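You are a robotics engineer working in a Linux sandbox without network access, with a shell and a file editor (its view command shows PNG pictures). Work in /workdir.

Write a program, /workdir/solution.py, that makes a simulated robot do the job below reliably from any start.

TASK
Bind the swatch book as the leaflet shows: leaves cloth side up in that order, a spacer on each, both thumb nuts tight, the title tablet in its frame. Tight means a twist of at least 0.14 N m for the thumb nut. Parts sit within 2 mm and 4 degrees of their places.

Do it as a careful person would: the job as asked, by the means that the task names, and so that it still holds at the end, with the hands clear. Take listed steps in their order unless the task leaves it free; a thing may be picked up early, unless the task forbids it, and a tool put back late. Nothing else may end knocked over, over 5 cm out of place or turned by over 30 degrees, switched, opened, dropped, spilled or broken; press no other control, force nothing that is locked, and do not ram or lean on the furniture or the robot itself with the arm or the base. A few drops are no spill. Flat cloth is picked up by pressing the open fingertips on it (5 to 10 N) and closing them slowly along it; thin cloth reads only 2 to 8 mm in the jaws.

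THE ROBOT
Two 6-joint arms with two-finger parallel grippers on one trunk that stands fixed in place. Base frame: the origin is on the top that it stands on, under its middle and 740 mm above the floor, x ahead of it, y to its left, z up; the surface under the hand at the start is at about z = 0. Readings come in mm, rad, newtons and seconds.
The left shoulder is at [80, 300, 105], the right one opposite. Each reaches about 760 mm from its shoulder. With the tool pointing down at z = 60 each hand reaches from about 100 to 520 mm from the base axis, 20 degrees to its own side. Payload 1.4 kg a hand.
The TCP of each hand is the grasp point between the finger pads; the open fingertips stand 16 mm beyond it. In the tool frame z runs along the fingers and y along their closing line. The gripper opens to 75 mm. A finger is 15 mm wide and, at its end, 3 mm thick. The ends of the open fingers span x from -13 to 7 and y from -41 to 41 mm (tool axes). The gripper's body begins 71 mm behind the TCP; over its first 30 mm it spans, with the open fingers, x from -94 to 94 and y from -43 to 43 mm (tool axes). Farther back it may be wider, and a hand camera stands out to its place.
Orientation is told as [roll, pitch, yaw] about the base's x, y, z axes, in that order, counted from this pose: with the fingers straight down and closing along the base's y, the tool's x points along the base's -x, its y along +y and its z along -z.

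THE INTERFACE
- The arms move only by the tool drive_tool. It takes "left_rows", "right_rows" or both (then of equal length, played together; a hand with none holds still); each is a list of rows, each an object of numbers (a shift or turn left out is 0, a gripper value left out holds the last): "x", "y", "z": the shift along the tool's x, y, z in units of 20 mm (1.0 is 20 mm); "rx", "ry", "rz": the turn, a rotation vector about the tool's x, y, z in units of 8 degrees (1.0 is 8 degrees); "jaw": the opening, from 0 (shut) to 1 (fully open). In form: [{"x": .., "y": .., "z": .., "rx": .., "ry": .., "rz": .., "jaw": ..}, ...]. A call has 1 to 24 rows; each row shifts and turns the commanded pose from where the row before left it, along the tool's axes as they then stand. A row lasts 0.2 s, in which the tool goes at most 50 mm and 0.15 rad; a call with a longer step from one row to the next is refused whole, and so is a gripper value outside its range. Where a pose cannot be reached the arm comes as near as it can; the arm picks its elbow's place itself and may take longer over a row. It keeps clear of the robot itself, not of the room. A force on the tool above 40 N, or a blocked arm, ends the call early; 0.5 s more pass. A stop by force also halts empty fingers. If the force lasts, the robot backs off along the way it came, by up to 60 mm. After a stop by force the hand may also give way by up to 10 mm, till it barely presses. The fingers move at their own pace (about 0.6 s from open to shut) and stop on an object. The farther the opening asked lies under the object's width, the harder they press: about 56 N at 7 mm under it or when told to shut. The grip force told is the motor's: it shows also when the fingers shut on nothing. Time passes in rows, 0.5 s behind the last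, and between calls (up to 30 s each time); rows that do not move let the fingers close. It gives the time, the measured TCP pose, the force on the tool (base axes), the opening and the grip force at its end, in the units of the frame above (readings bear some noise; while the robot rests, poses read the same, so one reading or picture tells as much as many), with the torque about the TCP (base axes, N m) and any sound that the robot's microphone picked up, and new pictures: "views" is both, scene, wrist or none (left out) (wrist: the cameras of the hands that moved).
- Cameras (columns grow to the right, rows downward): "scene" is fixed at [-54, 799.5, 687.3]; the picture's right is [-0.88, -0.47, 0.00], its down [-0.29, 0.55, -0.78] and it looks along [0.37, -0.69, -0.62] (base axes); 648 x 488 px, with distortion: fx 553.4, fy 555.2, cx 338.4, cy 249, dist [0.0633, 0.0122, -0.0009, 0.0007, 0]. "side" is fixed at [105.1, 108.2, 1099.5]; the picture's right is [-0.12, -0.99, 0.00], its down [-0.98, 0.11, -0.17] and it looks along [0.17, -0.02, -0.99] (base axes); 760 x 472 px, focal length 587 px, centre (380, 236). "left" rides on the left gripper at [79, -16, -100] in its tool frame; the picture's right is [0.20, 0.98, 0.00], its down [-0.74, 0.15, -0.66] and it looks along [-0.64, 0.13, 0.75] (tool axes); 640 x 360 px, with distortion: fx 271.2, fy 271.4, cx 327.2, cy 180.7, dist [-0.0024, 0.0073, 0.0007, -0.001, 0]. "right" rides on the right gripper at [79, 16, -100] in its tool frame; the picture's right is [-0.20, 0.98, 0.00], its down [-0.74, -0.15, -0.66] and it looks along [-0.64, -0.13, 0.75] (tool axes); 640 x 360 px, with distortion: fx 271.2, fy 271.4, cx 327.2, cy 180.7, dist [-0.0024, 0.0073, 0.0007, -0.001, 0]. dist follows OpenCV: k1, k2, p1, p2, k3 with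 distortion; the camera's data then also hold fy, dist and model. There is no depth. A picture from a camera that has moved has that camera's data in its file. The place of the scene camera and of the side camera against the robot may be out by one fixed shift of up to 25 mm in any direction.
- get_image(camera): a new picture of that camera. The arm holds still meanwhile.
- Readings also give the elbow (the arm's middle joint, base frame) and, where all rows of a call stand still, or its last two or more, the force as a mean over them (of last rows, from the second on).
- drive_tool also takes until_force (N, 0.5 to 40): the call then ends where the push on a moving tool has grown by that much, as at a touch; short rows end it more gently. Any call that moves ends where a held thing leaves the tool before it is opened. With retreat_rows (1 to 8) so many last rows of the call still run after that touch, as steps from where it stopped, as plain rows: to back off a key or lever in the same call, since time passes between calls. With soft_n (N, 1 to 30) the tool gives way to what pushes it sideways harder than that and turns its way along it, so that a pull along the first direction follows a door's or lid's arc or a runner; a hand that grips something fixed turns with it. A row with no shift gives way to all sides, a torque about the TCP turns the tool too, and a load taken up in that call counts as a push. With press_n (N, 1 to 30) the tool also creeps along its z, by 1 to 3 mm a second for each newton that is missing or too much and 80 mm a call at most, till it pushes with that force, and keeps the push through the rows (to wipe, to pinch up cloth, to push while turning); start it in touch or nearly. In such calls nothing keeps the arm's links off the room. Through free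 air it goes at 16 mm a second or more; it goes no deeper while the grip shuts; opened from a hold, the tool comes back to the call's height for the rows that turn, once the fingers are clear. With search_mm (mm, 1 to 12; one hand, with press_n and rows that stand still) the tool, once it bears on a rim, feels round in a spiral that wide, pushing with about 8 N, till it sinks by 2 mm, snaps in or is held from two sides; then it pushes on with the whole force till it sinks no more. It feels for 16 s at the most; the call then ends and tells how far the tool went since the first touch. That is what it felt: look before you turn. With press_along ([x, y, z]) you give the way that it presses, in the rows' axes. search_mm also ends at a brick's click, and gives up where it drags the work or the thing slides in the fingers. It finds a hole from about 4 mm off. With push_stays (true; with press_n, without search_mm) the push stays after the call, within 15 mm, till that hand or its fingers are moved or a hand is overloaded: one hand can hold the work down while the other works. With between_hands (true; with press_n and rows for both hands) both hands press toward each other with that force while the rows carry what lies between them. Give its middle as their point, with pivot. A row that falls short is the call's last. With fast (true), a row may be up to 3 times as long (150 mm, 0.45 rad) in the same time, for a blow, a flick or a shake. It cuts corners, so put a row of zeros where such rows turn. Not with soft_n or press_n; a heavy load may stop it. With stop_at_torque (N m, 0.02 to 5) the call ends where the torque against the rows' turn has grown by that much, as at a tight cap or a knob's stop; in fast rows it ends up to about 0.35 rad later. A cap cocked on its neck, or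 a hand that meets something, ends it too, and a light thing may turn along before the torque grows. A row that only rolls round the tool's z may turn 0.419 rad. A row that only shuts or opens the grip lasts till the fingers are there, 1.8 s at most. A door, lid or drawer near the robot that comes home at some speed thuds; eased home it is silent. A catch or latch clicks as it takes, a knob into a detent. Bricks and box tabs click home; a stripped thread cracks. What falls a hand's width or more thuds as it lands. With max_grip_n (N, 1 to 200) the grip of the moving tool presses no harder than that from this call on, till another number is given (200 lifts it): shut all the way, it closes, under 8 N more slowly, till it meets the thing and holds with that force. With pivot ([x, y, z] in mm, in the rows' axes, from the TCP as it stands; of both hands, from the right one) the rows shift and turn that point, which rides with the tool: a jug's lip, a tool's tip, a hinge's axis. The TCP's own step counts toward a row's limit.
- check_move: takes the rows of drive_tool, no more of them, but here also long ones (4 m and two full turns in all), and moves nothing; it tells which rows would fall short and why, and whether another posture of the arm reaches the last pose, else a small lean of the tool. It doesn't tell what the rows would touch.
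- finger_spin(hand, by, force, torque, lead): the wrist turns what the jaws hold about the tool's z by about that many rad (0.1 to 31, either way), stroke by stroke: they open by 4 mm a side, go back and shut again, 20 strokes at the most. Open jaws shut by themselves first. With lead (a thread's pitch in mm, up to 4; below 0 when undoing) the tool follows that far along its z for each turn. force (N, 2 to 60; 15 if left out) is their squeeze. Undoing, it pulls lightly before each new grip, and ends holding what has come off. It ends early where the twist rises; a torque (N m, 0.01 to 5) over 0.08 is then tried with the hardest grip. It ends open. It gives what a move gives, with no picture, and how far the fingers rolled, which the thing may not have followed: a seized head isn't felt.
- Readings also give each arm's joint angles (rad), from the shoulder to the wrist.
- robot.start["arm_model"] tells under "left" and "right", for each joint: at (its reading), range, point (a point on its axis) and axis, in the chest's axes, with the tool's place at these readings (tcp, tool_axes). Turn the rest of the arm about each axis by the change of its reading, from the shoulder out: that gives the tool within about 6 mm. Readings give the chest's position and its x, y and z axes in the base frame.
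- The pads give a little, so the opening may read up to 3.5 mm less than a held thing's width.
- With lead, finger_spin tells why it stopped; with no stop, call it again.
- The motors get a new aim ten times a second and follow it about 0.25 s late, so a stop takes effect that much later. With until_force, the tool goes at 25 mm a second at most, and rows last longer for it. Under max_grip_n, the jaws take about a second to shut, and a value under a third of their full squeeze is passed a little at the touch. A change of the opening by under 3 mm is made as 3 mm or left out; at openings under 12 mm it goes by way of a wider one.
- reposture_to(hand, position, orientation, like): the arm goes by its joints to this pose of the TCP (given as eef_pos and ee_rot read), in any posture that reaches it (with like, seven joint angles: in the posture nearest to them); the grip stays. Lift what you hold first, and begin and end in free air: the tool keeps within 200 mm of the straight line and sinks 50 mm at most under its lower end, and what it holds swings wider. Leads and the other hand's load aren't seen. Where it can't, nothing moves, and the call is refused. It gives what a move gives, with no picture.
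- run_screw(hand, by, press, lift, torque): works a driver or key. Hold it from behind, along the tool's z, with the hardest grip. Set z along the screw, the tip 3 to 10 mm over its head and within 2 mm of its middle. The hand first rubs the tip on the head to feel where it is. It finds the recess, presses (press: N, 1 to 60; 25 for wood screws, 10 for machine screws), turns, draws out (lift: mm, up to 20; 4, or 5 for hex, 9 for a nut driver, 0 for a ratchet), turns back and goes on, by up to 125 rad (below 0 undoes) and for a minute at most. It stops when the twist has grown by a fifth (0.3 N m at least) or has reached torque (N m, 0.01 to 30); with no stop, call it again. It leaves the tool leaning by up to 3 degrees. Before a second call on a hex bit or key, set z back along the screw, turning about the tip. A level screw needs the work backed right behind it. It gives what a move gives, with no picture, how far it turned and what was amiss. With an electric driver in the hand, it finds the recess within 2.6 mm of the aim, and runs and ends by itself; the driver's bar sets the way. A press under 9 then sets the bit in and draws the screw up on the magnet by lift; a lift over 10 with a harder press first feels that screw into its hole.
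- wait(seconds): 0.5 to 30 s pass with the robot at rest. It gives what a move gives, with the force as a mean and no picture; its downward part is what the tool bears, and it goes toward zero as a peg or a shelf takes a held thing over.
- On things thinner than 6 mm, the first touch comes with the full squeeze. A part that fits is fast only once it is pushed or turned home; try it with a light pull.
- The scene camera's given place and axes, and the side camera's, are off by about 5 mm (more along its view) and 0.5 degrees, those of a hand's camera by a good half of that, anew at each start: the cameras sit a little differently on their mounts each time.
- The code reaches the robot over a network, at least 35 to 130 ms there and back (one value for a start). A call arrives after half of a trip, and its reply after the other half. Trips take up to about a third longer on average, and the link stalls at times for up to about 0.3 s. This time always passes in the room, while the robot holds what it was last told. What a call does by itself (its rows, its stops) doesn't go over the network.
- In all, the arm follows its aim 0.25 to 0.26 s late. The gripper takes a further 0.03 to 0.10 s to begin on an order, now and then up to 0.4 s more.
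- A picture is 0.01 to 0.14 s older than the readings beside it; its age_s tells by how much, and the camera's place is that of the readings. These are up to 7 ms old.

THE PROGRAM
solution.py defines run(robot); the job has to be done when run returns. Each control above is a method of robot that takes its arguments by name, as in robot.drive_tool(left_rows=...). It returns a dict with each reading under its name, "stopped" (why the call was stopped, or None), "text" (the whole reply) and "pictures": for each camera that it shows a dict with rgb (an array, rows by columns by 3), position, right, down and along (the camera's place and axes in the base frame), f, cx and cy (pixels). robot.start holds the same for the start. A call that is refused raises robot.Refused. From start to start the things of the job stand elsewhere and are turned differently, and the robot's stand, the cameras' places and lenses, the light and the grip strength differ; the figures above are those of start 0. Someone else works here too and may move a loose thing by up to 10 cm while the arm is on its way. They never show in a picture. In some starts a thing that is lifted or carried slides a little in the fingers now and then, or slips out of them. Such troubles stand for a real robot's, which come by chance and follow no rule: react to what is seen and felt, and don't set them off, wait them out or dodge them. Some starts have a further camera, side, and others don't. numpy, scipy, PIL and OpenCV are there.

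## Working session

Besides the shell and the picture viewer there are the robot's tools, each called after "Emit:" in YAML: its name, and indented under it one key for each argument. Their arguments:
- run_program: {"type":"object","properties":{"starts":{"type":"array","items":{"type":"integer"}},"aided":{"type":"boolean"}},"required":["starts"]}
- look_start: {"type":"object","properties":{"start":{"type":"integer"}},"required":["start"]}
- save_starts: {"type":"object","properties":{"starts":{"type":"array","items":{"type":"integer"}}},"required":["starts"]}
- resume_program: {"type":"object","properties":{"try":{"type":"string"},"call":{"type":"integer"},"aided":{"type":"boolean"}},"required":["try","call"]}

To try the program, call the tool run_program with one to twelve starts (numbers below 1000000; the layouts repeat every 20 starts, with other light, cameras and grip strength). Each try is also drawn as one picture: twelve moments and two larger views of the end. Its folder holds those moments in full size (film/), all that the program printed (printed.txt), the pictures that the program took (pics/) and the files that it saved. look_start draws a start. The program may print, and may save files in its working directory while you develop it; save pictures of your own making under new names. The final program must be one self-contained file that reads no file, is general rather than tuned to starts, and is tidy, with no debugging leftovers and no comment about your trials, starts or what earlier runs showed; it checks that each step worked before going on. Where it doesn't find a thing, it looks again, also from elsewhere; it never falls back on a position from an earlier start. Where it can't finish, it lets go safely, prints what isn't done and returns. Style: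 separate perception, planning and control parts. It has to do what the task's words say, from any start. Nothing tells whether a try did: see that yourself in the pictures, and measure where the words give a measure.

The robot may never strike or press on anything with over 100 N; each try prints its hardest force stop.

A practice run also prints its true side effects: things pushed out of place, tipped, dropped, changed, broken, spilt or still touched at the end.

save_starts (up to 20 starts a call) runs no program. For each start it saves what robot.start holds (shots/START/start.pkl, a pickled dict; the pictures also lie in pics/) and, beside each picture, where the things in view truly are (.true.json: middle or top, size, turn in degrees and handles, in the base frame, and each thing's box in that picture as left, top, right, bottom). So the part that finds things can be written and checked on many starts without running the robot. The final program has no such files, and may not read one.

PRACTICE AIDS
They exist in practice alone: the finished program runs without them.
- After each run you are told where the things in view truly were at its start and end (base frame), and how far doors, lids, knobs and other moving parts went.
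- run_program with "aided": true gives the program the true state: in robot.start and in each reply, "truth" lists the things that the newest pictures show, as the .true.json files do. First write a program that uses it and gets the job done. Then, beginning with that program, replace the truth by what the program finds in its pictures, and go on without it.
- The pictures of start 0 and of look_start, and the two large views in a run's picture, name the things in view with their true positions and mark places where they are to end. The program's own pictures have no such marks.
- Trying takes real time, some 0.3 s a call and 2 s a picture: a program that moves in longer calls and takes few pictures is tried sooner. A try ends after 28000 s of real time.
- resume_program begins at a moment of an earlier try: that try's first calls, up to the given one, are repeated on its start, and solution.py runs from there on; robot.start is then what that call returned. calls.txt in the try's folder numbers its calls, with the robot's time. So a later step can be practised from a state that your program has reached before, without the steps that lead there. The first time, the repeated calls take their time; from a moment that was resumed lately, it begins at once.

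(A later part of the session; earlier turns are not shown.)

```bash
cd /workdir && cat src/3b_finder.py src/4_kinematics.py
```

```text
# ======================================================================================================
# Perception: finding things, and reading the leaflet
# ======================================================================================================

ROUGH = ((4.0, 4.0, 0.05), (0.05, 0.05, 3.5))
ASKEW = ((4.0, 4.0, 4.0), (6.0, 4.0, 3.5))
STANDING = ((1.5, 1.5, 0.3), (0.1, 0.1, 0.01))
TOPPLED = ((1.0, 1.0, 1.0), (5.0, 3.0, 0.01))
NUT_STANCES = np.array([0, 52, 90, 180]) * DEG  # the tilts at which a nut comes to rest
LEAFLET_LEAN = 30 * DEG
LEAFLET_CLOTHS = ((88, 219), (-45, 220), (-178, 221), (88, 133), (-45, 133))  # of each leaf that a panel adds


def tone(rgb):
    return np.log(np.add(rgb, 8.0)) @ OPPONENT.T


def likeness(tones, colour):
    """How well tones fit a colour, from 0 to 1. Brightness and saturation may differ more than hue."""
    hue = (tone(colour) - tone(COLOURS["paper"]))[1:]
    along = unit(hue + 1e-6)
    error = tones - tone(colour)
    parts = (error[..., 0] / 0.45, error[..., 1:] @ along / (0.07 + 0.25 * length(hue)),
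             error[..., 1:] @ (-along[1], along[0]) / (0.06 + 0.08 * length(hue)))
    return np.exp(-0.5 * sum(part ** 2 for part in parts))


def template(body):
    """Points on a body's outline seen from above, and points inside it by colour, all counted from its middle."""
    corners = (body.skeleton - body.middle)[:, :2]
    hull = corners[ConvexHull(corners).vertices]
    hull = np.vstack([hull, hull[:1]])
    way = np.r_[0, np.cumsum(length(np.diff(hull, axis=0)))]
    outline = np.transpose([np.interp(np.linspace(0, way[-1], 28, endpoint=False), way, axis) for axis in hull.T])
    inside = np.vstack([outline * (0.9, 0.7), outline * (0.8, 0.2)])
    colours = cast_rays([body.at(np.eye(4))], body.middle + UP * 5000, np.c_[inside, np.zeros(56)] + body.middle)[1]
    kinds, index, counts = np.unique(colours, axis=0, return_inverse=True, return_counts=True)
    return outline, [(tuple(kinds[k]), inside[index.ravel() == k]) for k in np.flatnonzero(counts >= 6)]


def slid(part, place, eye, level):
    """A part's place moved along the line of sight to a level."""
    sight = carry(place, part.middle) - eye
    return shifted(place, sight * (level - place[2, 3]) / sight[2])


class PlanView:
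    """A picture redrawn as seen from above, with its colours balanced on the board."""

    CELL, CELLS, LEVEL = 2.5, 340, 13.0

    def __init__(self, picture, over_board):
        steps = (np.arange(self.CELLS) - self.CELLS / 2) * self.CELL
        self.points = np.stack(np.meshgrid(steps + picture.eye[0], steps + picture.eye[1], self.LEVEL, indexing="ij"),
                               axis=-1)[:, :, 0]
        pixels = picture.project(self.points)
        self.shown = picture.shows(pixels) & (length(self.points - picture.eye) < 500)
        self.tones = tone(picture.colours(pixels))
        board = self.shown & (over_board(self.points) if over_board else True)
        for _ in range(8):
            weights = likeness(self.tones[board], COLOURS["board"])
            self.tones -= weights @ (self.tones[board] - tone(COLOURS["board"])) / (weights.sum() + 20)
        self.best_likeness = np.max([likeness(self.tones, colour) for colour in COLOURS.values()], axis=0) + 0.02
        slopes = np.gradient(cv2.GaussianBlur(self.tones * (1, 1.5, 1.5), (0, 0), 0.8), axis=(0, 1))
        self.edges = cv2.dilate(np.clip(length(np.dstack(slopes)) / 0.07 - 0.4, 0, 1), np.ones((3, 3)))

    def mean(self, values, cells, offsets):
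        """The mean of a map over points around each of some cells; 0 where too few of them show."""
        rows, columns = np.moveaxis(np.clip(cells[:, None] + (offsets / self.CELL).round().astype(int),
                                            0, self.CELLS - 1), -1, 0)
        shown = self.shown[rows, columns]
        return (values[rows, columns] * shown).sum(axis=1) / np.maximum(shown.sum(axis=1), 0.7 * len(offsets))

    def candidates(self, body, count=5):
        """Scores, middles and yaws of places where a body may lie."""
        outline, areas = template(body)
        maps = [likeness(self.tones, colour) ** 2 / self.best_likeness * self.shown for colour, _ in areas]
        reach = np.ones((int(body.size / 2 / self.CELL) | 1,) * 2)
        cells = np.argwhere(self.shown & np.all([cv2.dilate(values, reach) > 0.4 for values in maps], axis=0))
        cells = cells[cells.sum(axis=1) % 2 == 0]
        yaws = np.arange(0, 360 if len(areas) > 1 else 180 if body.size > 30 else 1, 6) * DEG
        scores = np.zeros((len(yaws), len(cells)))
        for score, yaw in zip(scores, yaws):
            turned, alive = turn(UP * yaw)[:2, :2].T, np.arange(len(cells))
            score[:] = 1
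            for values, (_, inside) in zip(maps, areas):
                score[alive] *= self.mean(values, cells[alive], inside @ turned) ** (1 / len(areas))
                alive = np.flatnonzero(score > 0.2)
            score[score <= 0.2] = 0
            score[alive] *= self.mean(self.edges, cells[alive], outline @ turned) ** 2
            if len(areas) == 1 and body.name != "spacer":  # a spacer has the table's colour
                score[alive] *= (1 - self.mean(maps[0], cells[alive], (outline + 9 * unit(outline)) @ turned)) ** 2
        found, best = [], scores.max(axis=0)
        while len(found) < count and len(best) and best.max() > 0.2:
            k = best.argmax()
            found.append((best[k], self.points[tuple(cells[k])], yaws[scores[:, k].argmax()]))
            best[length(cells - cells[k]) * self.CELL < min(body.size * 0.8, 35)] = 0
        return found


class Finder:
    """Finds the board, the parts and the leaflet in pictures and enters them in the scene."""

    def __init__(self, scene):
        self.scene = scene

    def find_book(self, arm):
        """Ties an arm to the scene if the back cover shows in its place on the board. The first arm anchors it."""
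        picture, _ = self.scene.glance(arm)
        cover, fits = Body("back cover", back_cover_shape(), np.eye(4)), []
        for _, middle, yaw in PlanView(picture, None).candidates(cover, 2):
            orbit = np.eye(6)  # the camera is mostly off by a turn about what it shows
            orbit[:3, 3:] = np.cross(picture.eye - middle, np.eye(3))
            covariance = orbit @ spread(np.eye(4), (6, 6, 10), (3, 3, 3)) @ orbit.T
            for book in (flat(*middle[:2], 0, yaw + half) @ flat(-cover.middle[0]) for half in (0, np.pi)):
                bodies = [Body("board", board_shape(), book), cover.at(shifted(book, UP * BOARD_TOP))]
                fits.append(Fit([copy.copy(picture)], covariance, bodies))
                for scale in (1.0, 0.5, 0.2):
                    fits[-1].search_camera(bodies, scale)
                fits[-1].refine()
        fit = max(fits, key=lambda trial: min(trial.support.values()), default=None)
        if fit is None or min(fit.support.values()) < 0.65:
            return False
        book, seen = fit.bodies[0].pose, fit.picture.pose
        if not self.scene.board:
            self.scene.anchor(flat(*picture.eye[:2], 0, twist_between(seen, picture.pose)[5]) @ flat(*-seen[:2, 3]) @ book)
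        arm.calibration.learn(arm.joints, arm.mount, self.scene.board.pose @ inverse(book) @ seen, 4 * fit.covariance)
        self.fits=fits
        return True

    def find_parts(self, pictures):
        """Enters the missing parts that show in two or more pictures; nuts, and parts that lie on others, only from
        close ones. Gives the points where such pictures are lacking, the likeliest first."""
        missing, hints = [part for part in self.scene.parts if not part.found], []
        for picture in pictures if missing else ():
            picture.plan = picture.plan or PlanView(picture, self.scene.over_board)
        for name in dict.fromkeys(part.name for part in missing):
            alike = [part for part in missing if part.name == name]
            candidates = [(score, self.covers(picture, middle), picture, middle, yaw) for picture in pictures
                          for score, middle, yaw in picture.plan.candidates(alike[0])]
            candidates.sort(key=lambda candidate: 0.4 * candidate[1] - candidate[0])
            for score, overlaps, picture, middle, yaw in candidates[:len(pictures) * len(alike) + 4]:
                if not alike or self.is_known(picture, alike[0], middle):
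                    continue
                support, place = self.first_fit(picture, alike[0], middle, yaw)
                trial = alike[0].at(place)
                views = [view for view in pictures if view.shows_well(trial, CLOSE if overlaps or name == "nut" else FAR)]
                if support > 0.3 and len(views) < 2:
                    hints.append((score * support * (0.5 if overlaps else 1), name, trial.centre))
                elif support > 0.3:
                    place = self.locate(views, trial, 0.65 if overlaps else 0.55)
                    if place is not None:
                        self.scene.enter(alike.pop(0), place)
        lacking = {part.name for part in missing if not part.found}
        return [hint for hint in sorted(hints, key=lambda hint: -hint[0]) if hint[1] in lacking]

    def covers(self, picture, point):
        """Whether a known thing, the board aside, shows at a point."""
        things = self.scene.bodies[1:] + [self.scene.leaflet]
        return bool(np.isfinite(cast_rays(things, picture.eye, point[None])[0][0]))

    def is_known(self, picture, part, point):
        """Whether a point lies in line with a found part of the same name."""
        sight = unit(point - picture.eye)
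        return any(length(np.cross(other.centre - picture.eye, sight)) < 0.6 * part.width
                   for other in self.scene.parts if other.found and other.name == part.name)

    def first_fit(self, picture, part, point, yaw):
        """Fits a part where the line of sight to a point meets what is known."""
        way = min(cast_rays(self.scene.bodies, picture.eye, point[None])[0][0], picture.eye[2] / (picture.eye - point)[2])
        level = (picture.eye + way * (point - picture.eye))[2]
        guess = flat(*point, yaw) @ flat(*-part.middle * (1, 1, 1.5))
        guess = slid(part, guess, picture.eye, level + (4 if level < RISER_TOP and part.kind != "nut" else 0))
        return self.scene.try_pose([picture], part, guess, ROUGH)

    def locate(self, views, part, needed):
        """The pose of a part if it shows near its guessed one in most views, or None."""
        sightings = [(view, *self.scene.try_pose([view], part, part.pose, ROUGH)) for view in views]
        sightings = sorted(sightings, key=lambda sighting: -sighting[1])[:max(2, len(views) * 3 // 4)]
        self.note = [round(s[1], 2) for s in sightings], len(views)
        if sightings[-1][1] < 0.3:
            return None
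        views, supports, places = zip(*sightings)
        if part.kind == "nut":
            support, place = self.fit_stance(views, part, places)
        else:
            scatter, place = self.fit_level(views, part, places)
            support = np.mean(supports) * (scatter < 2.5)
            if support < 0.8 and all(view.shows_well(part, CLOSE) for view in views):
                askew = self.scene.try_pose(views, part, place, ASKEW)
                support, place = askew if askew[0] > support + 0.12 else (support, place)
        self.note += (round(support, 2), round(tilt(place) / DEG))
        sunken = min(body.distance(part.at(place).points()).min() for body in self.scene.bodies)
        return place if support > needed and sunken > -2.5 else None

    def fit_level(self, views, part, places):
        """Lays a flat part on the level on which the views agree best; gives their scatter and its pose."""
        levels = {self.scene.level_under(part, part.pose), self.scene.floor(part.centre)}
        trials = []
        for level in levels | ({RISER_TOP} if self.scene.over_board(part.centre) else set()):
            laid = np.array([slid(part, place, view.eye, level) for view, place in zip(views, places)])
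            middle = np.median(laid[:, :3, 3], axis=0)
            scatter = np.median(length(laid[:, :3, 3] - middle)) - 0.4 * (level == RISER_TOP)
            trials.append((scatter, flat(*middle, heading(laid.mean(axis=0)))))
        return min(trials, key=lambda trial: trial[0])

    def fit_stance(self, views, nut, places):
        """Fits a nut in each stance in which it may rest; gives the best fit."""
        level, trials = self.scene.level_under(nut, nut.pose), []
        for angle in NUT_STANCES:
            for yaw in np.arange(0, 360, 30 if 0 < angle < np.pi else 360) * DEG:
                turned = flat(yaw=yaw) @ pose(turn((0, angle, 0)))
                head = carry(turned, UP * NUT_HEAD)
                height = level + head[2] - carry(turned, nut.skeleton)[:, 2].min()
                feet = [slid(nut, place, view.eye, height - NUT_HEAD)[:3, 3] for view, place in zip(views, places)]
                guess = shifted(turned, np.mean(feet, axis=0) + UP * NUT_HEAD - head)
                support, place = self.scene.try_pose(views, nut, guess, TOPPLED if angle else STANDING)
                trials.append((support + 0.04 * (angle == 0), place))
            if trials[0][0] > 0.92:
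                break
        self.trials = trials
        return max(trials, key=lambda trial: trial[0])

    def read_leaflet(self, picture):
        """The cloths in the leaflet's order, or None. The leaflet leans along one of the board's long sides."""
        book = self.scene.board.pose
        side = np.sign(book[:3, 1] @ picture.pose[:3, 2])
        foot = book @ flat(np.mean(BOARD_X), BOARD_Y[int(side > 0)], BOARD_TOP, side * np.pi / 2)
        places = np.array([foot @ flat(back, 0, 0, yaw * DEG) @ pose(turn((0, LEAFLET_LEAN, 0))) @ flat(0, aside, up)
                           for back in range(-5, 50, 9) for yaw in (-4, 0, 4)
                           for aside in range(-120, 121, 4) for up in (-6, -3, 0, 3, 6)])
        samples = np.array([[(0, y + dy, z + dz) for dy, dz in ((-9, -2), (0, -2.5), (0, 2.5), (9, 2), (0, 20))]
                            for y, z in LEAFLET_CLOTHS]).reshape(-1, 3)
        pixels = picture.project(samples @ places[:, :3, :3].transpose(0, 2, 1) + places[:, None, :3, 3])
        tones = tone(picture.colours(pixels)).reshape(len(places), 5, 5, 3)
        hues = (tones[:, :, :4] - tones[:, :, 4:])[..., 1:]
        cloths = np.array([tone(COLOURS[cloth]) - tone(COLOURS["paper"]) for cloth in CLOTHS])[:, 1:]
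        errors = length(hues[:, :, :, None] - 1.2 * cloths) / length(cloths)
        fits = np.exp(-2 * errors ** 2).mean(axis=2) * picture.shows(pixels).reshape(-1, 5, 5).all(axis=2)[..., None]
        orders = np.array(list(itertools.permutations(range(5))))
        scores = fits[:, np.arange(5), orders].min(axis=2)
        place, order = np.unravel_index(scores.argmax(), scores.shape)
        self.leaflet_score = scores.max(), np.sort(scores.max(axis=0))[-2]
        if scores.max() < 0.35:
            return None
        self.scene.leaflet = Body("leaflet", leaflet_shape(), places[place])
        self.scene.fixtures.append(self.scene.leaflet)
        return [CLOTHS[k] for k in orders[order]]


# ======================================================================================================
# Planning: where an arm can go, and where it truly is
# ======================================================================================================

JOINTS = [0, 1, 3, 4, 5, 6]  # of the seven readings, those of real joints


class Chain:
    """An arm's kinematics as the robot tells them."""

    def __init__(self, model, chest):
        self.home, self.limits = np.array(model["at"])[JOINTS], np.array(model["range"])[JOINTS]
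        self.axes, self.points = unit(np.array(model["axis"])[JOINTS]), np.array(model["point"])[JOINTS] + chest
        self.tool = pose(Rotation.from_matrix(np.array(model["tool_axes"]).T).as_matrix(), np.add(model["tcp"], chest))

    def forward(self, joints):
        """The tool's pose and its twist per radian of each joint."""
        rotation, shift = np.eye(3), np.zeros(3)
        axes, points = np.zeros((2, 6, 3))
        for k, (axis, point, angle) in enumerate(zip(self.axes, self.points, joints - self.home)):
            axes[k], points[k] = rotation @ axis, rotation @ point + shift
            rotation = rotation @ turn(axis * angle)
            shift = points[k] - rotation @ point
        tool = pose(rotation, shift) @ self.tool
        return tool, np.vstack([np.cross(axes, tool[:3, 3] - points).T, axes.T])

    def solve(self, target, seed=None):
        """Joint angles for a pose, regardless of their limits, or None."""
        if seed is None:
            reach = target[:3, 3] - self.points[0]
            bearing = np.arctan2(reach[1], reach[0])
            seed = self.home + np.array([bearing, 0, 0, 0, 0, wrapped(tool_yaw(target) - bearing)]) * self.axes[:, 2]
        joints, weights = np.array(seed, float), np.array([1, 1, 1, 200, 200, 200])
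        for _ in range(25):
            tool, jacobian = self.forward(joints)
            error, jacobian = twist_between(tool, target) * weights, jacobian * weights[:, None]
            if length(error) < 0.01:
                return np.r_[joints[:5], wrapped(joints[5])]
            step = np.linalg.solve(jacobian.T @ jacobian + 25 * np.eye(6), jacobian.T @ error)
            joints += step * min(1, 0.5 / np.abs(step).max())
        return None

    def margin(self, joints):
        """How far the joints are from their limits."""
        return min((joints - self.limits[:, 0]).min(), (self.limits[:, 1] - joints).min())


class Calibration:
    """A Kalman filter for how the tool's true pose differs from what the motors read.

    Its state holds offsets of the joints, a shift of the arm's foot, a twist of the tool, and a last twist
    that holds only near the pose of the latest picture.
    """

    LOCAL = np.array([0.7, 0.7, 0.7, 0.25 * DEG, 0.25 * DEG, 0.25 * DEG])
    PICTURE = np.array([0.15, 0.15, 0.15, 0.05 * DEG, 0.05 * DEG, 0.05 * DEG])

    def __init__(self, chain):
        self.chain, self.state, self.last_fix = chain, np.zeros(21), chain.tool
        joints = np.array([3.5, 1.0, 1.0, 2.5, 2.5, 2.5]) * DEG
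        self.covariance = np.diag(np.r_[joints, [25, 25, 8], [0.7] * 3, [0.25 * DEG] * 3, self.LOCAL] ** 2)

    def nearness(self, tool):
        twist = twist_between(self.last_fix, tool)
        return np.exp(-(length(twist[:3]) + 150 * length(twist[3:])) / 200)

    def lasting(self, joints, state):
        bent = shifted(self.chain.forward(joints + state[:6])[0], state[6:9])
        return bent @ pose(turn(state[12:15]), state[9:12])

    def tool(self, joints):
        tool = self.lasting(joints, self.state)
        return nudged(tool, self.state[15:] * self.nearness(tool))

    def joints_for(self, target, seed=None):
        state = self.state
        bent = nudged(target, -state[15:] * self.nearness(target)) @ inverse(pose(turn(state[12:15]), state[9:12]))
        joints = self.chain.solve(shifted(bent, -state[6:9]), seed)
        return None if joints is None else joints - state[:6]

    def camera(self, joints, mount, state):
        """The camera's pose for a state, and its slopes."""
        poses = [nudged(self.lasting(joints, other), other[15:]) @ mount
                 for other in np.vstack([state, state + 1e-4 * np.eye(21)])]
        return poses[0], np.array([twist_between(poses[0], other) for other in poses[1:]]).T / 1e-4

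    def expect(self, joints, mount):
        """Moves the filter to the pose of a new picture; gives the camera's pose and covariance."""
        tool = self.lasting(joints, self.state)
        kept = np.r_[np.ones(15), np.full(6, self.nearness(tool))]
        self.state, self.last_fix = self.state * kept, tool
        self.covariance = self.covariance * np.outer(kept, kept) + np.diag((1 - kept ** 2) * np.r_[np.zeros(15), self.LOCAL] ** 2)
        camera, slopes = self.camera(joints, mount, self.state)
        return camera, slopes @ self.covariance @ slopes.T + np.diag(self.PICTURE ** 2)

    def learn(self, joints, mount, seen, covariance):
        """Takes in the camera's pose and covariance after a fit that began with what expect gave."""
        state = self.state
        for _ in range(3):
            camera, slopes = self.camera(joints, mount, state)
            expected = slopes @ self.covariance @ slopes.T + np.diag(self.PICTURE ** 2)
            gain = self.covariance @ slopes.T @ np.linalg.inv(expected)
            state = self.state + gain @ (twist_between(camera, seen) + slopes @ (state - self.state))
        self.state, self.covariance = state, self.covariance - gain @ (expected - covariance) @ gain.T
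```

```bash
cd /workdir && cat src/5_planner.py src/6_arm.py
```

```text
# ======================================================================================================
# Planning: views, grips, and free spots where a part is put down to be gripped anew
# ======================================================================================================

TRAVEL_HEIGHT = 70.0  # fingertips and load pass over the posts at this height
JAW_ROOM = 13.0  # how much wider than a part the jaws open
SIGHT = np.array([-np.sin(0.38), 0, np.cos(0.38)])  # the tool's camera sees this way clear of the fingers
UPRIGHT = 15 * DEG

# Views over the left half of the table, mirrored for the right arm: x, y, z, yaw and lean in degrees
FIRST_VIEWS = ((290, 130, 200, -10, 12), (200, 150, 160, -10, 0), (200, 400, 160, 5, 0), (400, 250, 170, -10, 5))
FURTHER_VIEWS = ((330, 330, 160, -90, 0), (200, 220, 160, -100, 0), (380, 120, 200, -17, 25), (420, 420, 190, 10, 20),
                 (330, 400, 160, 80, 0), (200, 450, 160, 100, 0))


def tool_at_tips(point, yaw, lean):
    """The tool's pose with the lowest bit of the fingertips at a point."""
    tool = tool_pose((0, 0, 0), yaw, lean)
    lowest = min(carry(tool, (x, 0, FINGERTIP))[2] for x in (6.9, FINGER_SECTIONS[0][1]))
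    corner = carry(tool, (np.clip(15 * lean, -4, 5), 0, FINGERTIP))
    return shifted(tool, np.subtract(point, (*corner[:2], lowest)))


@functools.lru_cache(maxsize=None)
def hand_hull(opening):
    return Body("hand", hand_shape(opening) + [box((-94, 100), 43, (-125, -71), "finger")], np.eye(4))


def gap(body, others):
    """A lower bound of a body's distance from others, up to 30 mm."""
    points, least = body.points(), 30.0
    low, high = points.min(axis=0) - least, points.max(axis=0) + least
    for other in others:
        theirs = other.points()
        if np.all(theirs.max(axis=0) > low) and np.all(theirs.min(axis=0) < high):
            least = min(least, other.distance(points).min(), body.distance(theirs).min())
    return least


class ClearanceMap:
    """The horizontal distance from all that stands higher than a level."""

    CELL = 2.0
    CORNER = np.array([-100.0, -800.0])

    def __init__(self, bodies, level):
        free = np.ones((800, 450), np.uint8)
        for body in bodies:
            for solid in body.shape:
                corners = carry(body.pose, solid.corners)
                if corners[:, 2].max() > level:
                    cells = ((corners[:, :2] - self.CORNER) / self.CELL).round().astype(np.int32)
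                    cv2.fillConvexPoly(free, cv2.convexHull(cells), 0)
        self.distance = cv2.distanceTransform(free, cv2.DIST_L2, 5) * self.CELL

    def at(self, points):
        cells = ((points[..., :2] - self.CORNER) / self.CELL).round().astype(int)
        cells = np.clip(cells, 0, np.array(self.distance.shape[::-1]) - 1)
        return self.distance[cells[..., 1], cells[..., 0]]


class Planner:
    """The first arm mounts the parts; the other brings what it can't reach. A grip is a part's pose in the tool's frame."""

    def __init__(self, scene, arms):
        self.scene, self.arms = scene, arms

    def can_view(self, arm, tool):
        return arm.reaches(tool) and gap(hand_hull(FULL_OPENING).at(tool), self.scene.fixtures) > 20

    def table_views(self, arm, views):
        side = np.sign(arm.foot[1])
        tools = [tool_pose((x, side * y, z), side * yaw * DEG, lean * DEG) for x, y, z, yaw, lean in views]
        return [tool for tool in tools if self.can_view(arm, tool)]

    def views_of(self, point, height, arms=None):
        """Up to three views of a point from different sides, each as an arm and its pose."""
        views = []
        for arm in arms or sorted(self.arms, key=lambda other: length(point - other.foot)):
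            for aside in (0, 55, -55, 90, -90, 28, -28):
                for lean in (0, 15, 30):
                    tool = tool_pose(UP * height, arm.bearing(point) + aside * DEG, lean * DEG)
                    eye, sight = (tool @ arm.mount)[:3, 3], tool[:3, :3] @ SIGHT
                    tool = shifted(tool, point - eye - sight * (point[2] - eye[2]) / sight[2])
                    if len(views) < 3 and self.can_view(arm, tool):
                        views.append((arm, tool))
                        break
        return sorted(views, key=lambda view: (view[0].side, -view[1][1, 3]))

    def leaflet_views(self):
        """Views of the place behind the board's middle."""
        middle = carry(self.scene.board.pose, (np.mean(BOARD_X), np.mean(BOARD_Y), 0))
        views = []
        for ahead, aside, lean in ((60, 30, 56), (30, 120, 58), (0, 60, 52)):
            for arm in self.arms:
                side = np.sign(arm.foot[1])
                tool = tool_pose(middle + (ahead, side * aside, 230), -side * aside / 350, lean * DEG)
                views += [(arm, tool)] * self.can_view(arm, tool)
        return views

    def obstacles(self, part):
        return [body for body in self.scene.bodies + self.scene.fixtures if body is not part]

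    def grips(self, part, place, last):
        """Ways to take a part that lies at a place, the best first; last ones are fit for mounting it."""
        if part.kind == "nut":
            stations, heights = [0], [4.5]
            yaws, leans = range(0, 360, 30), [0] if last else [0, 20, 32]
        elif part.kind == "tablet":
            stations, heights = [0, -10], [2.6 if last else 0.7]
            yaws, leans = [0] if last else [0, 180], [0, 15, 25, 32]
        else:
            heights = [-3.0, 0.0] if place[2, 3] > self.scene.floor(carry(place, part.middle)) + 5 else [0.0]
            if part.kind == "spacer":
                stations, yaws = [0], [0, 180]
            else:
                stations, yaws = ([5, -12, 22], [0]) if last else ([60, 30, 90, 5, 120], [0, 180])
            leans = [0, 12, 22] if last else [0, 20, -20, 30, -30]
        return [inverse(tool_at_tips((station, 0, height), yaw * DEG, lean * DEG))
                for height in heights for lean in leans for station in stations for yaw in yaws]

    def can_hold(self, arm, part, place, grip, clearance=2.5):
        """Whether the arm gets down to a part at a place with this grip, the open hand touching nothing."""
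        tool = place @ inverse(grip)
        if not (arm.reaches(tool) and arm.reaches(shifted(tool, UP * max(TRAVEL_HEIGHT + 3 - place[2, 3], 25)), 0.02)):
            return False
        hand = hand_hull(part.width + JAW_ROOM).at(shifted(tool, UP * (clearance + 0.3)))
        return gap(hand, self.obstacles(part)) > clearance

    def spots(self, part, room, stance=np.eye(4)):
        """Places on the board with room around the part, those between the arms first."""
        book, feet = self.scene.board.pose, np.array([arm.foot for arm in self.arms])
        step = 18.0 if part.kind == "nut" else 6.0
        grid = carry(book, list(itertools.product(np.arange(BOARD_X[0] + 20, BOARD_X[1] - 20, max(step, 12.0)),
                                                  np.arange(BOARD_Y[0] + 20, BOARD_Y[1] - 20, step), [BOARD_TOP])))
        reach = length(grid[:, None] - feet)
        grid = grid[np.argsort(reach.max(axis=1))][:np.sum(reach[:, 0] < 520)]
        free = ClearanceMap(self.obstacles(part), BOARD_TOP + 1)
        points = carry(stance, part.skeleton)
        stance = shifted(stance, -np.r_[carry(stance, part.middle)[:2], points[:, 2].min()])
        turns = [flat(yaw=heading(book) + yaw * DEG) @ stance
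                 for yaw in sorted(range(-180, 180, 30 if part.kind == "nut" else 10), key=abs)]
        for position in grid[free.at(grid) > part.width / 2 + room]:
            for turned in turns:
                place = shifted(turned, position)
                if free.at(carry(place, part.skeleton)).min() > room:
                    yield place

    def release_place(self, part, spot, grip):
        """Where a part is let go over a spot, so that the fingertips stay above what it will lie on."""
        tips = carry(spot @ inverse(grip), [(x, 0, FINGERTIP) for x in (6.9, FINGER_SECTIONS[0][1])])
        return shifted(spot, UP * max(0.0, carry(spot, part.skeleton)[:, 2].min() - tips[:, 2].min()))

    def can_leave(self, arm, part, spot, grip):
        return self.can_hold(arm, part, self.release_place(part, spot, grip), grip, 3)

    def tips_on_board(self, part, place, grip):
        tips = [(0, side * (part.width + JAW_ROOM) / 2, FINGERTIP) for side in (1, -1)]
        return self.scene.over_board(carry(place @ inverse(grip), tips), inset=3).all()

    def next_carry(self, part, goal):
        """The arm and grip for the next carry, and where to put the part down: None if it can go to its goal."""
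        if part.kind == "nut" and tilt(part.pose) > UPRIGHT:
            return self.next_turn(part)
        mounter = self.arms[0]

        def fit_for_goal(place):
            return [grip for grip in self.grips(part, place, last=True) if self.goal_for(part, goal, grip) is not None]

        for grip in fit_for_goal(part.pose):
            if self.can_hold(mounter, part, part.pose, grip):
                return mounter, grip, None
        takes = [(arm, grip) for grip in self.grips(part, part.pose, last=False) for arm in self.arms
                 if self.can_hold(arm, part, part.pose, grip)]
        last_grips = fit_for_goal(flat(*self.scene.board.position[:2], BOARD_TOP))
        for room in (14, 7) if takes else ():
            for spot in self.spots(part, room):
                if any(self.tips_on_board(part, spot, grip) and self.can_hold(mounter, part, spot, grip, 5)
                       for grip in last_grips):
                    for arm, grip in takes:
                        if self.can_leave(arm, part, spot, grip):
                            return arm, grip, spot
        for arm, grip in takes:  # at least nearer, to be turned or handed over from there
            for spot in itertools.islice(self.spots(part, 10), 300):
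                if length(spot[:3, 3] - part.position) > 30 and self.can_leave(arm, part, spot, grip):
                    return arm, grip, spot
        raise Trouble(f"no grip on the {part.name} is within reach")

    def next_turn(self, nut):
        """A carry that leaves a toppled nut as upright as can be: the hand takes it leaning one way and lets it go
        leaning the other."""
        head, axis = carry(nut.pose, UP * NUT_HEAD), nut.pose[:3, 2]
        tips = head - UP * min(4.8, head[2] - nut.points()[:, 2].min() - 1)
        yaws = np.arange(0, 360, 30) * DEG if axis[2] < -0.9 else np.arctan2(axis[1], axis[0]) + np.array([0, np.pi])
        leans, options = np.array([0, 15, -15, 26, -26, 33, -33, 38, -38]) * DEG, []
        for yaw, lean in itertools.product(yaws, leans):
            grip = inverse(tool_at_tips(tips, yaw, lean)) @ nut.pose
            for arm in self.arms:
                if self.can_hold(arm, nut, nut.pose, grip):
                    stances = [(tool_pose((0, 0, 0), 0, last) @ grip, last) for last in leans]
                    options += [(max(tilt(stance), UPRIGHT) + 0.1 * (abs(lean) + abs(last)), arm, grip, stance)
                                for stance, last in stances]
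        for _, arm, grip, stance in sorted(options, key=lambda option: option[0])[:40]:
            for spot in itertools.islice(self.spots(nut, 25, stance), 480):
                if self.scene.over_board(spot[:3, 3], inset=35) and self.can_leave(arm, nut, spot, grip):
                    return arm, grip, spot
        raise Trouble("no grip on the toppled nut is within reach")

    def goal_for(self, part, goal, grip):
        """The goal, turned as far as the part's symmetry lets it, for the mounting arm with this grip; or None."""
        arm = self.arms[0]
        if part.kind == "nut":
            goal = flat(*goal[:3, 3], arm.bearing(goal[:3, 3]) - tool_yaw(inverse(grip)))
        if part.kind == "spacer" and grip[0, 0] > 0:
            goal = goal @ flat(yaw=np.pi)
        place = self.release_place(part, goal, grip)
        tool = place @ inverse(grip)
        return goal if arm.reaches(tool) and arm.reaches(shifted(tool, UP * (TRAVEL_HEIGHT + 3 - place[2, 3])), 0.02) else None


# ======================================================================================================
# Control: one arm
# ======================================================================================================

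STILL = {"x": 0.0}


def camera_pose(data):
    axes = np.stack([data["right"], data["down"], data["along"]], axis=1)
    return pose(Rotation.from_matrix(axes).as_matrix(), data["position"])


def row_between(start, end):
    step = inverse(start) @ end
    values = np.r_[step[:3, 3] / 20, turn_vector(step[:3, :3]) / (8 * DEG)]
    return dict(zip(("x", "y", "z", "rx", "ry", "rz"), values.tolist()))


def rows_along(poses, pace):
    """Rows through these poses, each at most pace mm long."""
    rows = []
    for start, end in zip(poses, poses[1:]):
        twist = twist_between(start, end)
        count = int(max(length(twist[:3]) / pace, length(twist[3:]) / min(0.13, pace / 100))) + 1
        steps = [nudged(start, twist * k / count) for k in range(count + 1)]
        rows += [row_between(a, b) for a, b in zip(steps, steps[1:])]
    return rows


class Arm:
    """An arm with its gripper and camera. Its poses are true ones, as far as the calibration knows."""

    def __init__(self, robot, side):
        self.robot, self.side = robot, side
        self.chain = Chain(robot.start["arm_model"][side], np.array(robot.start["chest position"]))
        self.calibration = Calibration(self.chain)
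        self.load, self.grip = None, None  # the held body and its pose in the tool's frame
        self.bite = 0.0  # the opening at which the jaws took it
        self.note(robot.start)
        self.mount = self.told_mount = inverse(self.read_pose) @ camera_pose(robot.start["pictures"][side])

    def note(self, reply):
        """Takes in the readings of a reply."""
        reading = {key[len(self.side) + 1:]: value for key, value in reply.items() if key.startswith(self.side)}
        self.reply = reply
        self.opening, self.joints = reading["gripper_width"], np.array(reading["joint angles"])[JOINTS]
        self.note_pose(pose(Rotation.from_euler("xyz", reading["ee_rot"]).as_matrix() @ FINGERS_DOWN, reading["eef_pos"]))

    def note_pose(self, read_pose):
        joints = self.chain.solve(read_pose, self.joints)
        self.read_pose, self.joints = read_pose, self.joints if joints is None else joints
        if self.load:
            self.load.pose = self.pose @ self.grip

    @property
    def pose(self):
        return self.calibration.tool(self.joints)

    @property
    def foot(self):
        return self.chain.points[0] + self.calibration.state[6:9]

    def bearing(self, point):
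        return np.arctan2(*(point - self.foot)[1::-1])

    def reaches(self, target, margin=0.06):
        joints = self.calibration.joints_for(target)
        return joints is not None and self.chain.margin(joints) > margin

    def joints_for(self, target):
        joints = self.calibration.joints_for(target)
        if joints is None or self.chain.margin(joints) < -0.01:
            raise Trouble(f"the {self.side} arm does not reach {target[:3, 3].round()}")
        return joints

    def drive(self, rows, **options):
        """Plays rows; tells whether they ran to their end."""
        for first in range(0, len(rows), 24):
            self.note(self.robot.drive_tool(**{self.side + "_rows": rows[first:first + 24]}, **options))
            if self.load and self.opening < self.bite - 6:
                raise Lost(self.forget_load(), "slipped out of the fingers")
            if self.reply["stopped"]:
                return False
        return True

    def move(self, target, pace=25.0, **options):
        """Goes straight to a pose."""
        goal = self.chain.forward(self.joints_for(target))[0]
        return self.drive(rows_along([self.read_pose, goal], pace) + [STILL], **options)

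    def lifted(self, tool, height):
        """A pose, raised till fingertips and load are above a height."""
        points = [(x, y, FINGERTIP) for x in (-13, 7) for y in (-41, 41)]
        points = np.vstack([points, carry(self.grip, self.load.skeleton)]) if self.load else points
        return shifted(tool, UP * max(0.0, height - carry(tool, points)[:, 2].min()))

    def swing(self, target, height):
        """Goes to a pose by turning all joints evenly, above a height."""
        goal = self.joints_for(target)
        count = int(np.abs(goal - self.joints).max() / 0.07) + 1
        path = [self.read_pose]
        for joints in np.linspace(self.joints, goal, count + 1)[1:]:
            tool = self.calibration.tool(joints)
            path.append(shifted(self.chain.forward(joints)[0], (self.lifted(tool, height) - tool)[:3, 3]))
        return self.drive(rows_along(path, 45.0))

    def settle(self, target, tolerance=1.0, tries=4):
        """Moves to a pose and corrects what the soft joints leave over."""
        for _ in range(tries):
            error = twist_between(self.pose, target)
            if max(length(error[:2]), abs(error[2]) / 2, length(error[3:]) / DEG) < tolerance:
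                break
            self.move(target)

    def home_in(self, target, tolerance=0.35, tries=6):
        """Comes to rest right on a pose. Each try comes in from above in the same way, so that the joints' friction
        leaves the same error each time."""
        joints = self.joints_for(target)
        lift = self.joints_for(shifted(target, UP * 5)) - joints
        goal, above = (self.chain.forward(angles)[0] for angles in (joints, joints + lift + np.copysign(0.007, lift)))
        for _ in range(tries):
            self.drive(rows_along([self.read_pose, above, goal], 4) + [STILL])
            error = twist_between(self.pose, target)
            if max(length(error[:2]), abs(error[2]) / 3, length(error[3:]) / DEG / 1.2) < tolerance:
                break

    def shift(self, vector, pace=15.0):
        """Shifts the command, whether or not the hand can follow."""
        return self.move(shifted(self.pose, vector), pace)

    def set_jaws(self, opening, force=200):
        self.drive([{"jaw": float(np.clip(opening / FULL_OPENING, 0, 1))}], max_grip_n=force)

    def roll(self, angle, pace=0.4, **options):
        """Turns the wrist alone, clockwise as seen from behind the fingers."""
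        count = int(abs(angle) / pace) + 1
        return self.drive([{"rz": float(angle / count / (8 * DEG))}] * count, **options)

    def twist(self):
        """The steady torque against a clockwise turn of fingers that point down, the wrist's friction included."""
        self.drive([STILL] * 6)
        readings = [self.reply[self.side + "_ft_torque"][2]]
        for _ in range(2):
            self.drive([STILL] * 3)
            readings.append(self.reply[self.side + "_ft_torque"][2])
        return np.mean(readings)

    def hold(self, part):
        self.load, self.grip, self.bite = part, inverse(self.pose) @ part.pose, self.opening
        self.grip = shifted(self.grip, (0, -carry(self.grip, part.middle)[1], 0))  # the jaws centre it
        part.held = True

    def forget_load(self):
        part, self.load = self.load, None
        part.held = False
        return part

    def snapshot(self):
        data = self.robot.get_image(camera=self.side)["pictures"][self.side]
        self.note_pose(camera_pose(data) @ inverse(self.told_mount))
        return data

    def calibrate_mount(self):
        """Finds how the camera sits from the fingers that it sees."""
        covariance = np.diag(np.r_[[3.5] * 3, [0.3 * DEG] * 3] ** 2)
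        for opening in (30, FULL_OPENING):
            self.set_jaws(opening)
            picture = Picture(self.snapshot(), self.mount)
            picture.covered[int(picture.centre[1] + 0.33 * picture.focal[1]):] = 1
            hand = Body("hand", hand_shape(self.opening), np.eye(4))
            fit = Fit([picture], covariance, [hand])
            fit.search_camera([hand])
            fit.refine()
            self.mount, covariance = picture.pose, fit.covariance + 0.01 * covariance
```

```bash
cd /workdir && cat src/7_handling.py src/8_job.py
```

```text
# ======================================================================================================
# Control: handling the parts
# ======================================================================================================

GRIP_FORCE, SPIN_FORCE = 35, 22
TIGHT = 0.19  # N m beyond the twist of a nut that runs free
WRIST_SWING = 1.97
AIMS = ((0, 0), (0.9, 0), (-0.9, 0), (0, 0.8), (0, -0.8), (1.9, 0), (-1.9, 0))  # tried in turn, in the tool's axes

# Slacks
PLAY = ((0.7, 0.7, 0.3), (0.1, 0.1, 0.4))
ON_POSTS = ((0.5, 0.5, 1.5), (1.0, 1.0, 0.7))
IN_FRAME = ((1.5, 1.5, 1.5), (4.0, 2.0, 2.0))


class Handling:
    """Steps that move parts. Each checks its outcome and raises Trouble where that is wrong."""

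    def __init__(self, scene, planner, arms):
        self.scene, self.planner, self.arms = scene, planner, arms

    def rise(self, arm):
        target = arm.lifted(arm.pose, TRAVEL_HEIGHT)
        if target[2, 3] > arm.pose[2, 3] + 3:
            arm.move(target)

    def park(self, arm):
        side = np.sign(arm.foot[1])
        rest = tool_pose((arm.foot[0] + 200, arm.foot[1] + side * 60, 150), side * 0.3)
        if length(arm.pose[:3, 3] - rest[:3, 3]) > 40:
            self.rise(arm)
            arm.swing(rest, TRAVEL_HEIGHT)

    def travel(self, arm, target):
        """Goes over all that stands on the board to above a pose, the other arm out of the way."""
        for other in self.arms:
            if other is not arm:
                self.park(other)
        self.rise(arm)
        if not arm.swing(arm.lifted(target, TRAVEL_HEIGHT), TRAVEL_HEIGHT):
            raise Trouble(f"the {arm.side} arm was stopped on its way")

    def go_to_view(self, arm, tool):
        self.travel(arm, tool)
        if arm.opening < FULL_OPENING - 4:
            arm.set_jaws(FULL_OPENING)

    def view(self, arm, tool):
        self.go_to_view(arm, tool)
        return self.scene.look(arm)

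    def confirm(self, arm, part, slack=NEAR, within=4.0):
        """Looks at a part and measures it; it has to be about where it was thought to be."""
        expected, picture = part.position, self.scene.look(arm)
        if not self.scene.measure([picture], part, slack) or length(part.position - expected) > within:
            raise Lost(part, "is not where it was")
        part.found = True
        return picture

    def check_load(self, arm):
        picture, load = self.scene.look(arm), arm.load
        if load.support > 0.6 and load.slide > 2.5 if load.kind == "nut" else load.support <= SEEN:
            raise Trouble(f"the {load.name} has slid in the fingers")
        return picture

    def pick(self, arm, part, grip):
        def over(height):
            return shifted(part.pose @ inverse(grip), UP * height)

        self.travel(arm, over(40))
        arm.set_jaws(part.width + JAW_ROOM)
        arm.move(over(40))
        self.confirm(arm, part)
        arm.settle(over(14), 1.5)
        self.confirm(arm, part)
        arm.settle(over(14), 1.5)
        arm.move(over(0), 8)
        arm.settle(over(0), 0.6, 2)
        arm.set_jaws(0, GRIP_FORCE)
        if not part.width - 4 < arm.opening < part.width + 2:
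            arm.set_jaws(part.width + JAW_ROOM)
            raise Lost(part, "was not between the jaws")
        arm.hold(part)
        arm.shift(UP * 20, 10)
        self.check_load(arm)

    def let_go(self, arm, place):
        """Opens the jaws over the place where the load comes to lie, and withdraws."""
        part = arm.forget_load()
        part.pose = place
        arm.set_jaws(part.width + JAW_ROOM)
        arm.shift(UP * 40)
        return part

    def put_down(self, arm, spot):
        def over(height):
            return shifted(self.planner.release_place(arm.load, spot, arm.grip), UP * height) @ inverse(arm.grip)

        self.travel(arm, over(20))
        arm.move(over(20))
        self.scene.look(arm)
        arm.move(over(5), 10)
        arm.settle(over(0.5), 1.0, 2)
        part = self.let_go(arm, spot)
        if tilt(spot) > 2 * DEG or part.kind == "nut":  # it may tip or roll
            part.lose()
        else:
            self.confirm(arm, part)

    def insert(self, arm, base, rim, depth, is_in):
        """Sinks the load into an opening of a base, or over its posts. At rim, a pose in the base's frame, it first
        meets them. The arm pushes lightly to depth below that, and tries again a little aside till is_in holds for
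        the load's pose counted from the rim."""
        def over(height, aside=(0, 0)):
            return shifted(base.pose @ rim, UP * height) @ inverse(arm.grip) @ flat(*aside)

        self.travel(arm, over(0))
        self.check_load(arm)
        arm.move(over(9))
        arm.settle(over(4), 1.2, 2)
        self.check_load(arm)
        for aside in AIMS:
            arm.home_in(over(2, aside))
            stroke = arm.load.position[2] - (base.pose @ rim)[2, 3] + depth
            arm.shift(-UP * stroke, 2.5)
            self.check_load(arm)
            if is_in(inverse(base.pose @ rim) @ arm.load.pose):
                return
            arm.shift(UP * (stroke + 1), 5)
        raise Trouble(f"the {arm.load.name} did not go in")

    def thread(self, arm, goal):
        """Slips the held part over the posts, down to its goal."""
        part, base = arm.load, self.scene.back_cover
        rim = inverse(base.pose) @ goal
        self.insert(arm, base, shifted(rim, UP * (POST_TOP - rim[2, 3])), 7,
                    lambda place: carry(place, [(x, 0, 0) for x in POSTS])[:, 2].max() < -3)
        arm.move(shifted(self.planner.release_place(part, goal, arm.grip), UP * 0.5) @ inverse(arm.grip), 8)
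        self.let_go(arm, goal)
        picture = self.confirm(arm, part, ON_POSTS)
        if abs(part.position[2] - goal[2, 3]) > 1.5:
            raise Lost(part, "hangs on the posts")
        part.pose = flat(*part.position[:2], goal[2, 3], heading(part.pose))
        self.scene.measure([picture], base, base.slack)

    def screw(self, arm, goal, cover):
        """Sets the held nut on its post and turns it tight."""
        rim = shifted(goal, UP * (self.scene.back_cover.position[2] + POST_TOP - goal[2, 3]))
        self.insert(arm, cover, inverse(cover.pose) @ rim, 5, lambda place: place[2, 3] < -1.2)
        nut = arm.forget_load()
        nut.pose, nut.fitted = goal, True
        try:
            self.tighten(arm, nut)
        finally:
            arm.set_jaws(nut.width + JAW_ROOM)
            arm.shift(UP * 40)

    def tighten(self, arm, nut):
        """Runs down the nut that the jaws hold, stroke by stroke, and then pulls it tight."""
        idle, turned = [], 0.0
        for _ in range(24):
            start = arm.joints[5]
            ran_free = arm.roll(1.07 * (start + WRIST_SWING), stop_at_torque=0.12)
            turned += start - arm.joints[5]
            if ran_free and len(idle) < 5:
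                idle.append(arm.twist())
            if ran_free or arm.joints[5] < -0.7:
                self.regrip(arm, nut)
            if not ran_free and idle and turned > 6 * np.pi and self.pull_tight(arm, np.median(idle)):
                return
        raise Trouble("a nut does not get tight")

    def regrip(self, arm, nut):
        """Lets go of a nut on its post, turns the wrist back and takes the nut again."""
        arm.set_jaws(nut.width + 8)
        arm.roll(1.07 * (arm.joints[5] - WRIST_SWING))
        arm.settle(tool_at_tips(nut.position + UP * 5, tool_yaw(arm.pose), 0), 1.3, 2)
        arm.set_jaws(0, SPIN_FORCE)
        if arm.opening < nut.width - 4:
            nut.fitted = False
            raise Lost(nut, "has come off its post")

    def pull_tight(self, arm, idle):
        """Turns on in small steps with the hardest grip; tells whether the twist rose far enough."""
        arm.set_jaws(0)
        start, lacking = arm.joints[5], TIGHT
        while lacking > 0 and arm.joints[5] > max(start - 1.2, -WRIST_SWING):
            if not arm.roll(np.clip(lacking, 0.04, 0.12), 0.06):
                break
            lacking = TIGHT - (arm.twist() - idle)
        return lacking <= 0

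    def seat(self, arm, goal, cover):
        """Sets the held tablet into its frame."""
        rim = inverse(cover.pose) @ shifted(goal, UP * (FRAME_RIM - FRAME_FLOOR))
        self.insert(arm, cover, rim, 5, lambda place: place[2, 3] < -1.6 and length(place[:2, 3]) < 1.2)
        arm.shift(UP * 1.5, 2.5)
        tablet = self.let_go(arm, goal)
        if not self.is_seated(arm, tablet, goal, cover):
            raise Lost(tablet, "is not seated in its frame")

    def is_seated(self, arm, tablet, goal, cover):
        goal = inverse(cover.pose) @ goal
        pictures = [self.view(*view) for view in self.planner.views_of(tablet.centre, 100, [arm])]
        self.scene.measure(pictures, cover, PLAY)
        tablet.pose = cover.pose @ goal
        shows = self.scene.measure(pictures, tablet, IN_FRAME)
        error = inverse(cover.pose @ goal) @ tablet.pose
        return shows and length(error[:3, 3]) < 1.6 and length(turn_vector(error[:3, :3])) < 4 * DEG

    def clear(self, arm):
        """After trouble: lays what the arm holds on a free spot, and lifts the hand."""
        self.rise(arm)
        if arm.load:
            part, stance = arm.load, arm.load.pose if arm.load.kind == "nut" else np.eye(4)
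            for spot in self.planner.spots(part, 10, pose(stance[:3, :3])):
                if self.planner.can_leave(arm, part, spot, arm.grip):
                    return self.put_down(arm, spot)
            raise Trouble(f"there is no free spot for the {part.name}")


# ======================================================================================================
# The job
# ======================================================================================================

CARRIES = 10  # for one part, those that fail included


class Job:
    def __init__(self, robot):
        self.arms = [Arm(robot, "left"), Arm(robot, "right")]
        self.scene = Scene()
        self.finder, self.planner = Finder(self.scene), Planner(self.scene, self.arms)
        self.handling = Handling(self.scene, self.planner, self.arms)
        self.failures = (Trouble, robot.Refused)
        self.order = None

    def bind(self):
        self.survey()
        height = self.scene.back_cover.shape[1].corners[:, 2].max()
        for name in [name for cloth in self.order for name in (f"{cloth} leaf", "spacer")] + ["front cover"]:
            top = self.mount(name, self.scene.back_cover, flat(z=height), self.handling.thread)
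            height += top.thickness
        for post in POSTS:
            self.mount("nut", top, flat(post, 0, top.thickness - 0.5), functools.partial(self.handling.screw, cover=top))
        self.mount("tablet", top, flat(FRAME_MIDDLE, 0, FRAME_FLOOR), functools.partial(self.handling.seat, cover=top))

    def survey(self):
        """Finds the board with both arms, reads the leaflet and finds the parts."""
        pictures = []
        for arm in self.arms:
            arm.calibrate_mount()
            for tool in self.planner.table_views(arm, FIRST_VIEWS + FURTHER_VIEWS):
                self.handling.go_to_view(arm, tool)
                if self.finder.find_book(arm):
                    break
            else:
                raise Trouble(f"the {arm.side} hand's camera does not find the back cover")
            pictures += [self.handling.view(arm, tool) for tool in self.planner.table_views(arm, FIRST_VIEWS)]
        for view in self.planner.leaflet_views():
            self.order = self.finder.read_leaflet(self.handling.view(*view))
            if self.order:
                return self.search(lambda: all(part.found for part in self.scene.parts), pictures)
        raise Trouble("the leaflet can't be read")

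    def search(self, is_done, pictures=()):
        """Looks for missing parts till is_done holds or no view is left: first where they were last seen, then
        closely where a picture hints at one, then all over the table."""
        pictures, visited = list(pictures), []
        general = [(arm, tool) for arm in self.arms
                   for tool in self.planner.table_views(arm, FURTHER_VIEWS if pictures else FIRST_VIEWS + FURTHER_VIEWS)]
        for part in self.scene.parts:
            point, part.last_seen = part.last_seen, None
            if point is not None and not part.found:
                height = 90 if part.kind == "nut" else 150
                pictures += [self.handling.view(*view) for view in self.planner.views_of(point * (1, 1, 0), height)]
        while True:
            hints = self.finder.find_parts(pictures)
            if is_done():
                return
            hints = [point for score, _, point in hints if score > (0.25 if general else 0.1)
                     and all(length(point - other) > 30 for other in visited)]
            if hints and len(visited) < 12:
                visited.append(hints[0])
                views = self.planner.views_of(hints[0], 90)
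            elif general:
                views = [general.pop(0)]
            else:
                return
            pictures += [self.handling.view(*view) for view in views]

    def next_part(self, name):
        """The loose part of a name that lies nearest to the mounting arm. Parts that have gone are looked for first."""
        def loose():
            return [part for part in self.scene.parts if part.name == name and part.found and not part.fitted]

        gone = [part for part in self.scene.parts if not part.found and part.last_seen is not None]
        if gone or not loose():
            self.search(lambda: loose() and all(part.found for part in gone))
        if not loose():
            raise Trouble(f"no {name} is to be seen")
        return min(loose(), key=lambda part: length(part.centre - self.arms[0].foot))

    def mount(self, name, base, offset, fit):
        """Brings a part of a name to its place on a base, and has it fitted there."""
        for _ in range(CARRIES):
            try:
                part, goal = self.next_part(name), base.pose @ offset
                if not self.lies_at(part, goal):
                    arm, grip, spot = self.planner.next_carry(part, goal)
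                    self.handling.pick(arm, part, grip)
                    if spot is not None:
                        self.handling.put_down(arm, spot)
                        continue
                    goal = self.planner.goal_for(part, goal, arm.grip)
                    if goal is None:
                        raise Trouble(f"the {name} sits askew in the fingers")
                    fit(arm, goal)
                part.fitted = True
                return part
            except self.failures as failure:
                print(f"Trying again: {failure}.")
                self.clear_hands()
        raise Trouble(f"the {name} could not be fitted")

    def lies_at(self, part, goal):
        """Whether a part has fallen into its place."""
        turns = (0, np.pi) if part.kind == "spacer" else (0,)
        errors = [twist_between(goal @ flat(yaw=yaw), part.pose) for yaw in turns]
        return part.kind != "nut" and any(length(error[:3]) < 1.5 and length(error[3:]) < 3 * DEG for error in errors)

    def clear_hands(self):
        for arm in self.arms:
            try:
                self.handling.clear(arm)
            except self.failures as failure:
                print(f"While clearing the {arm.side} hand: {failure}.")

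    def finish(self):
        self.clear_hands()
        for arm in self.arms:
            self.handling.park(arm)


def run(robot):
    job = Job(robot)
    try:
        job.bind()
    except job.failures as failure:
        loose = [part.name for part in job.scene.parts if not part.fitted]
        print(f"Not done: {failure}. Still to be fitted: {', '.join(loose) or 'nothing'}.")
    job.finish()
```

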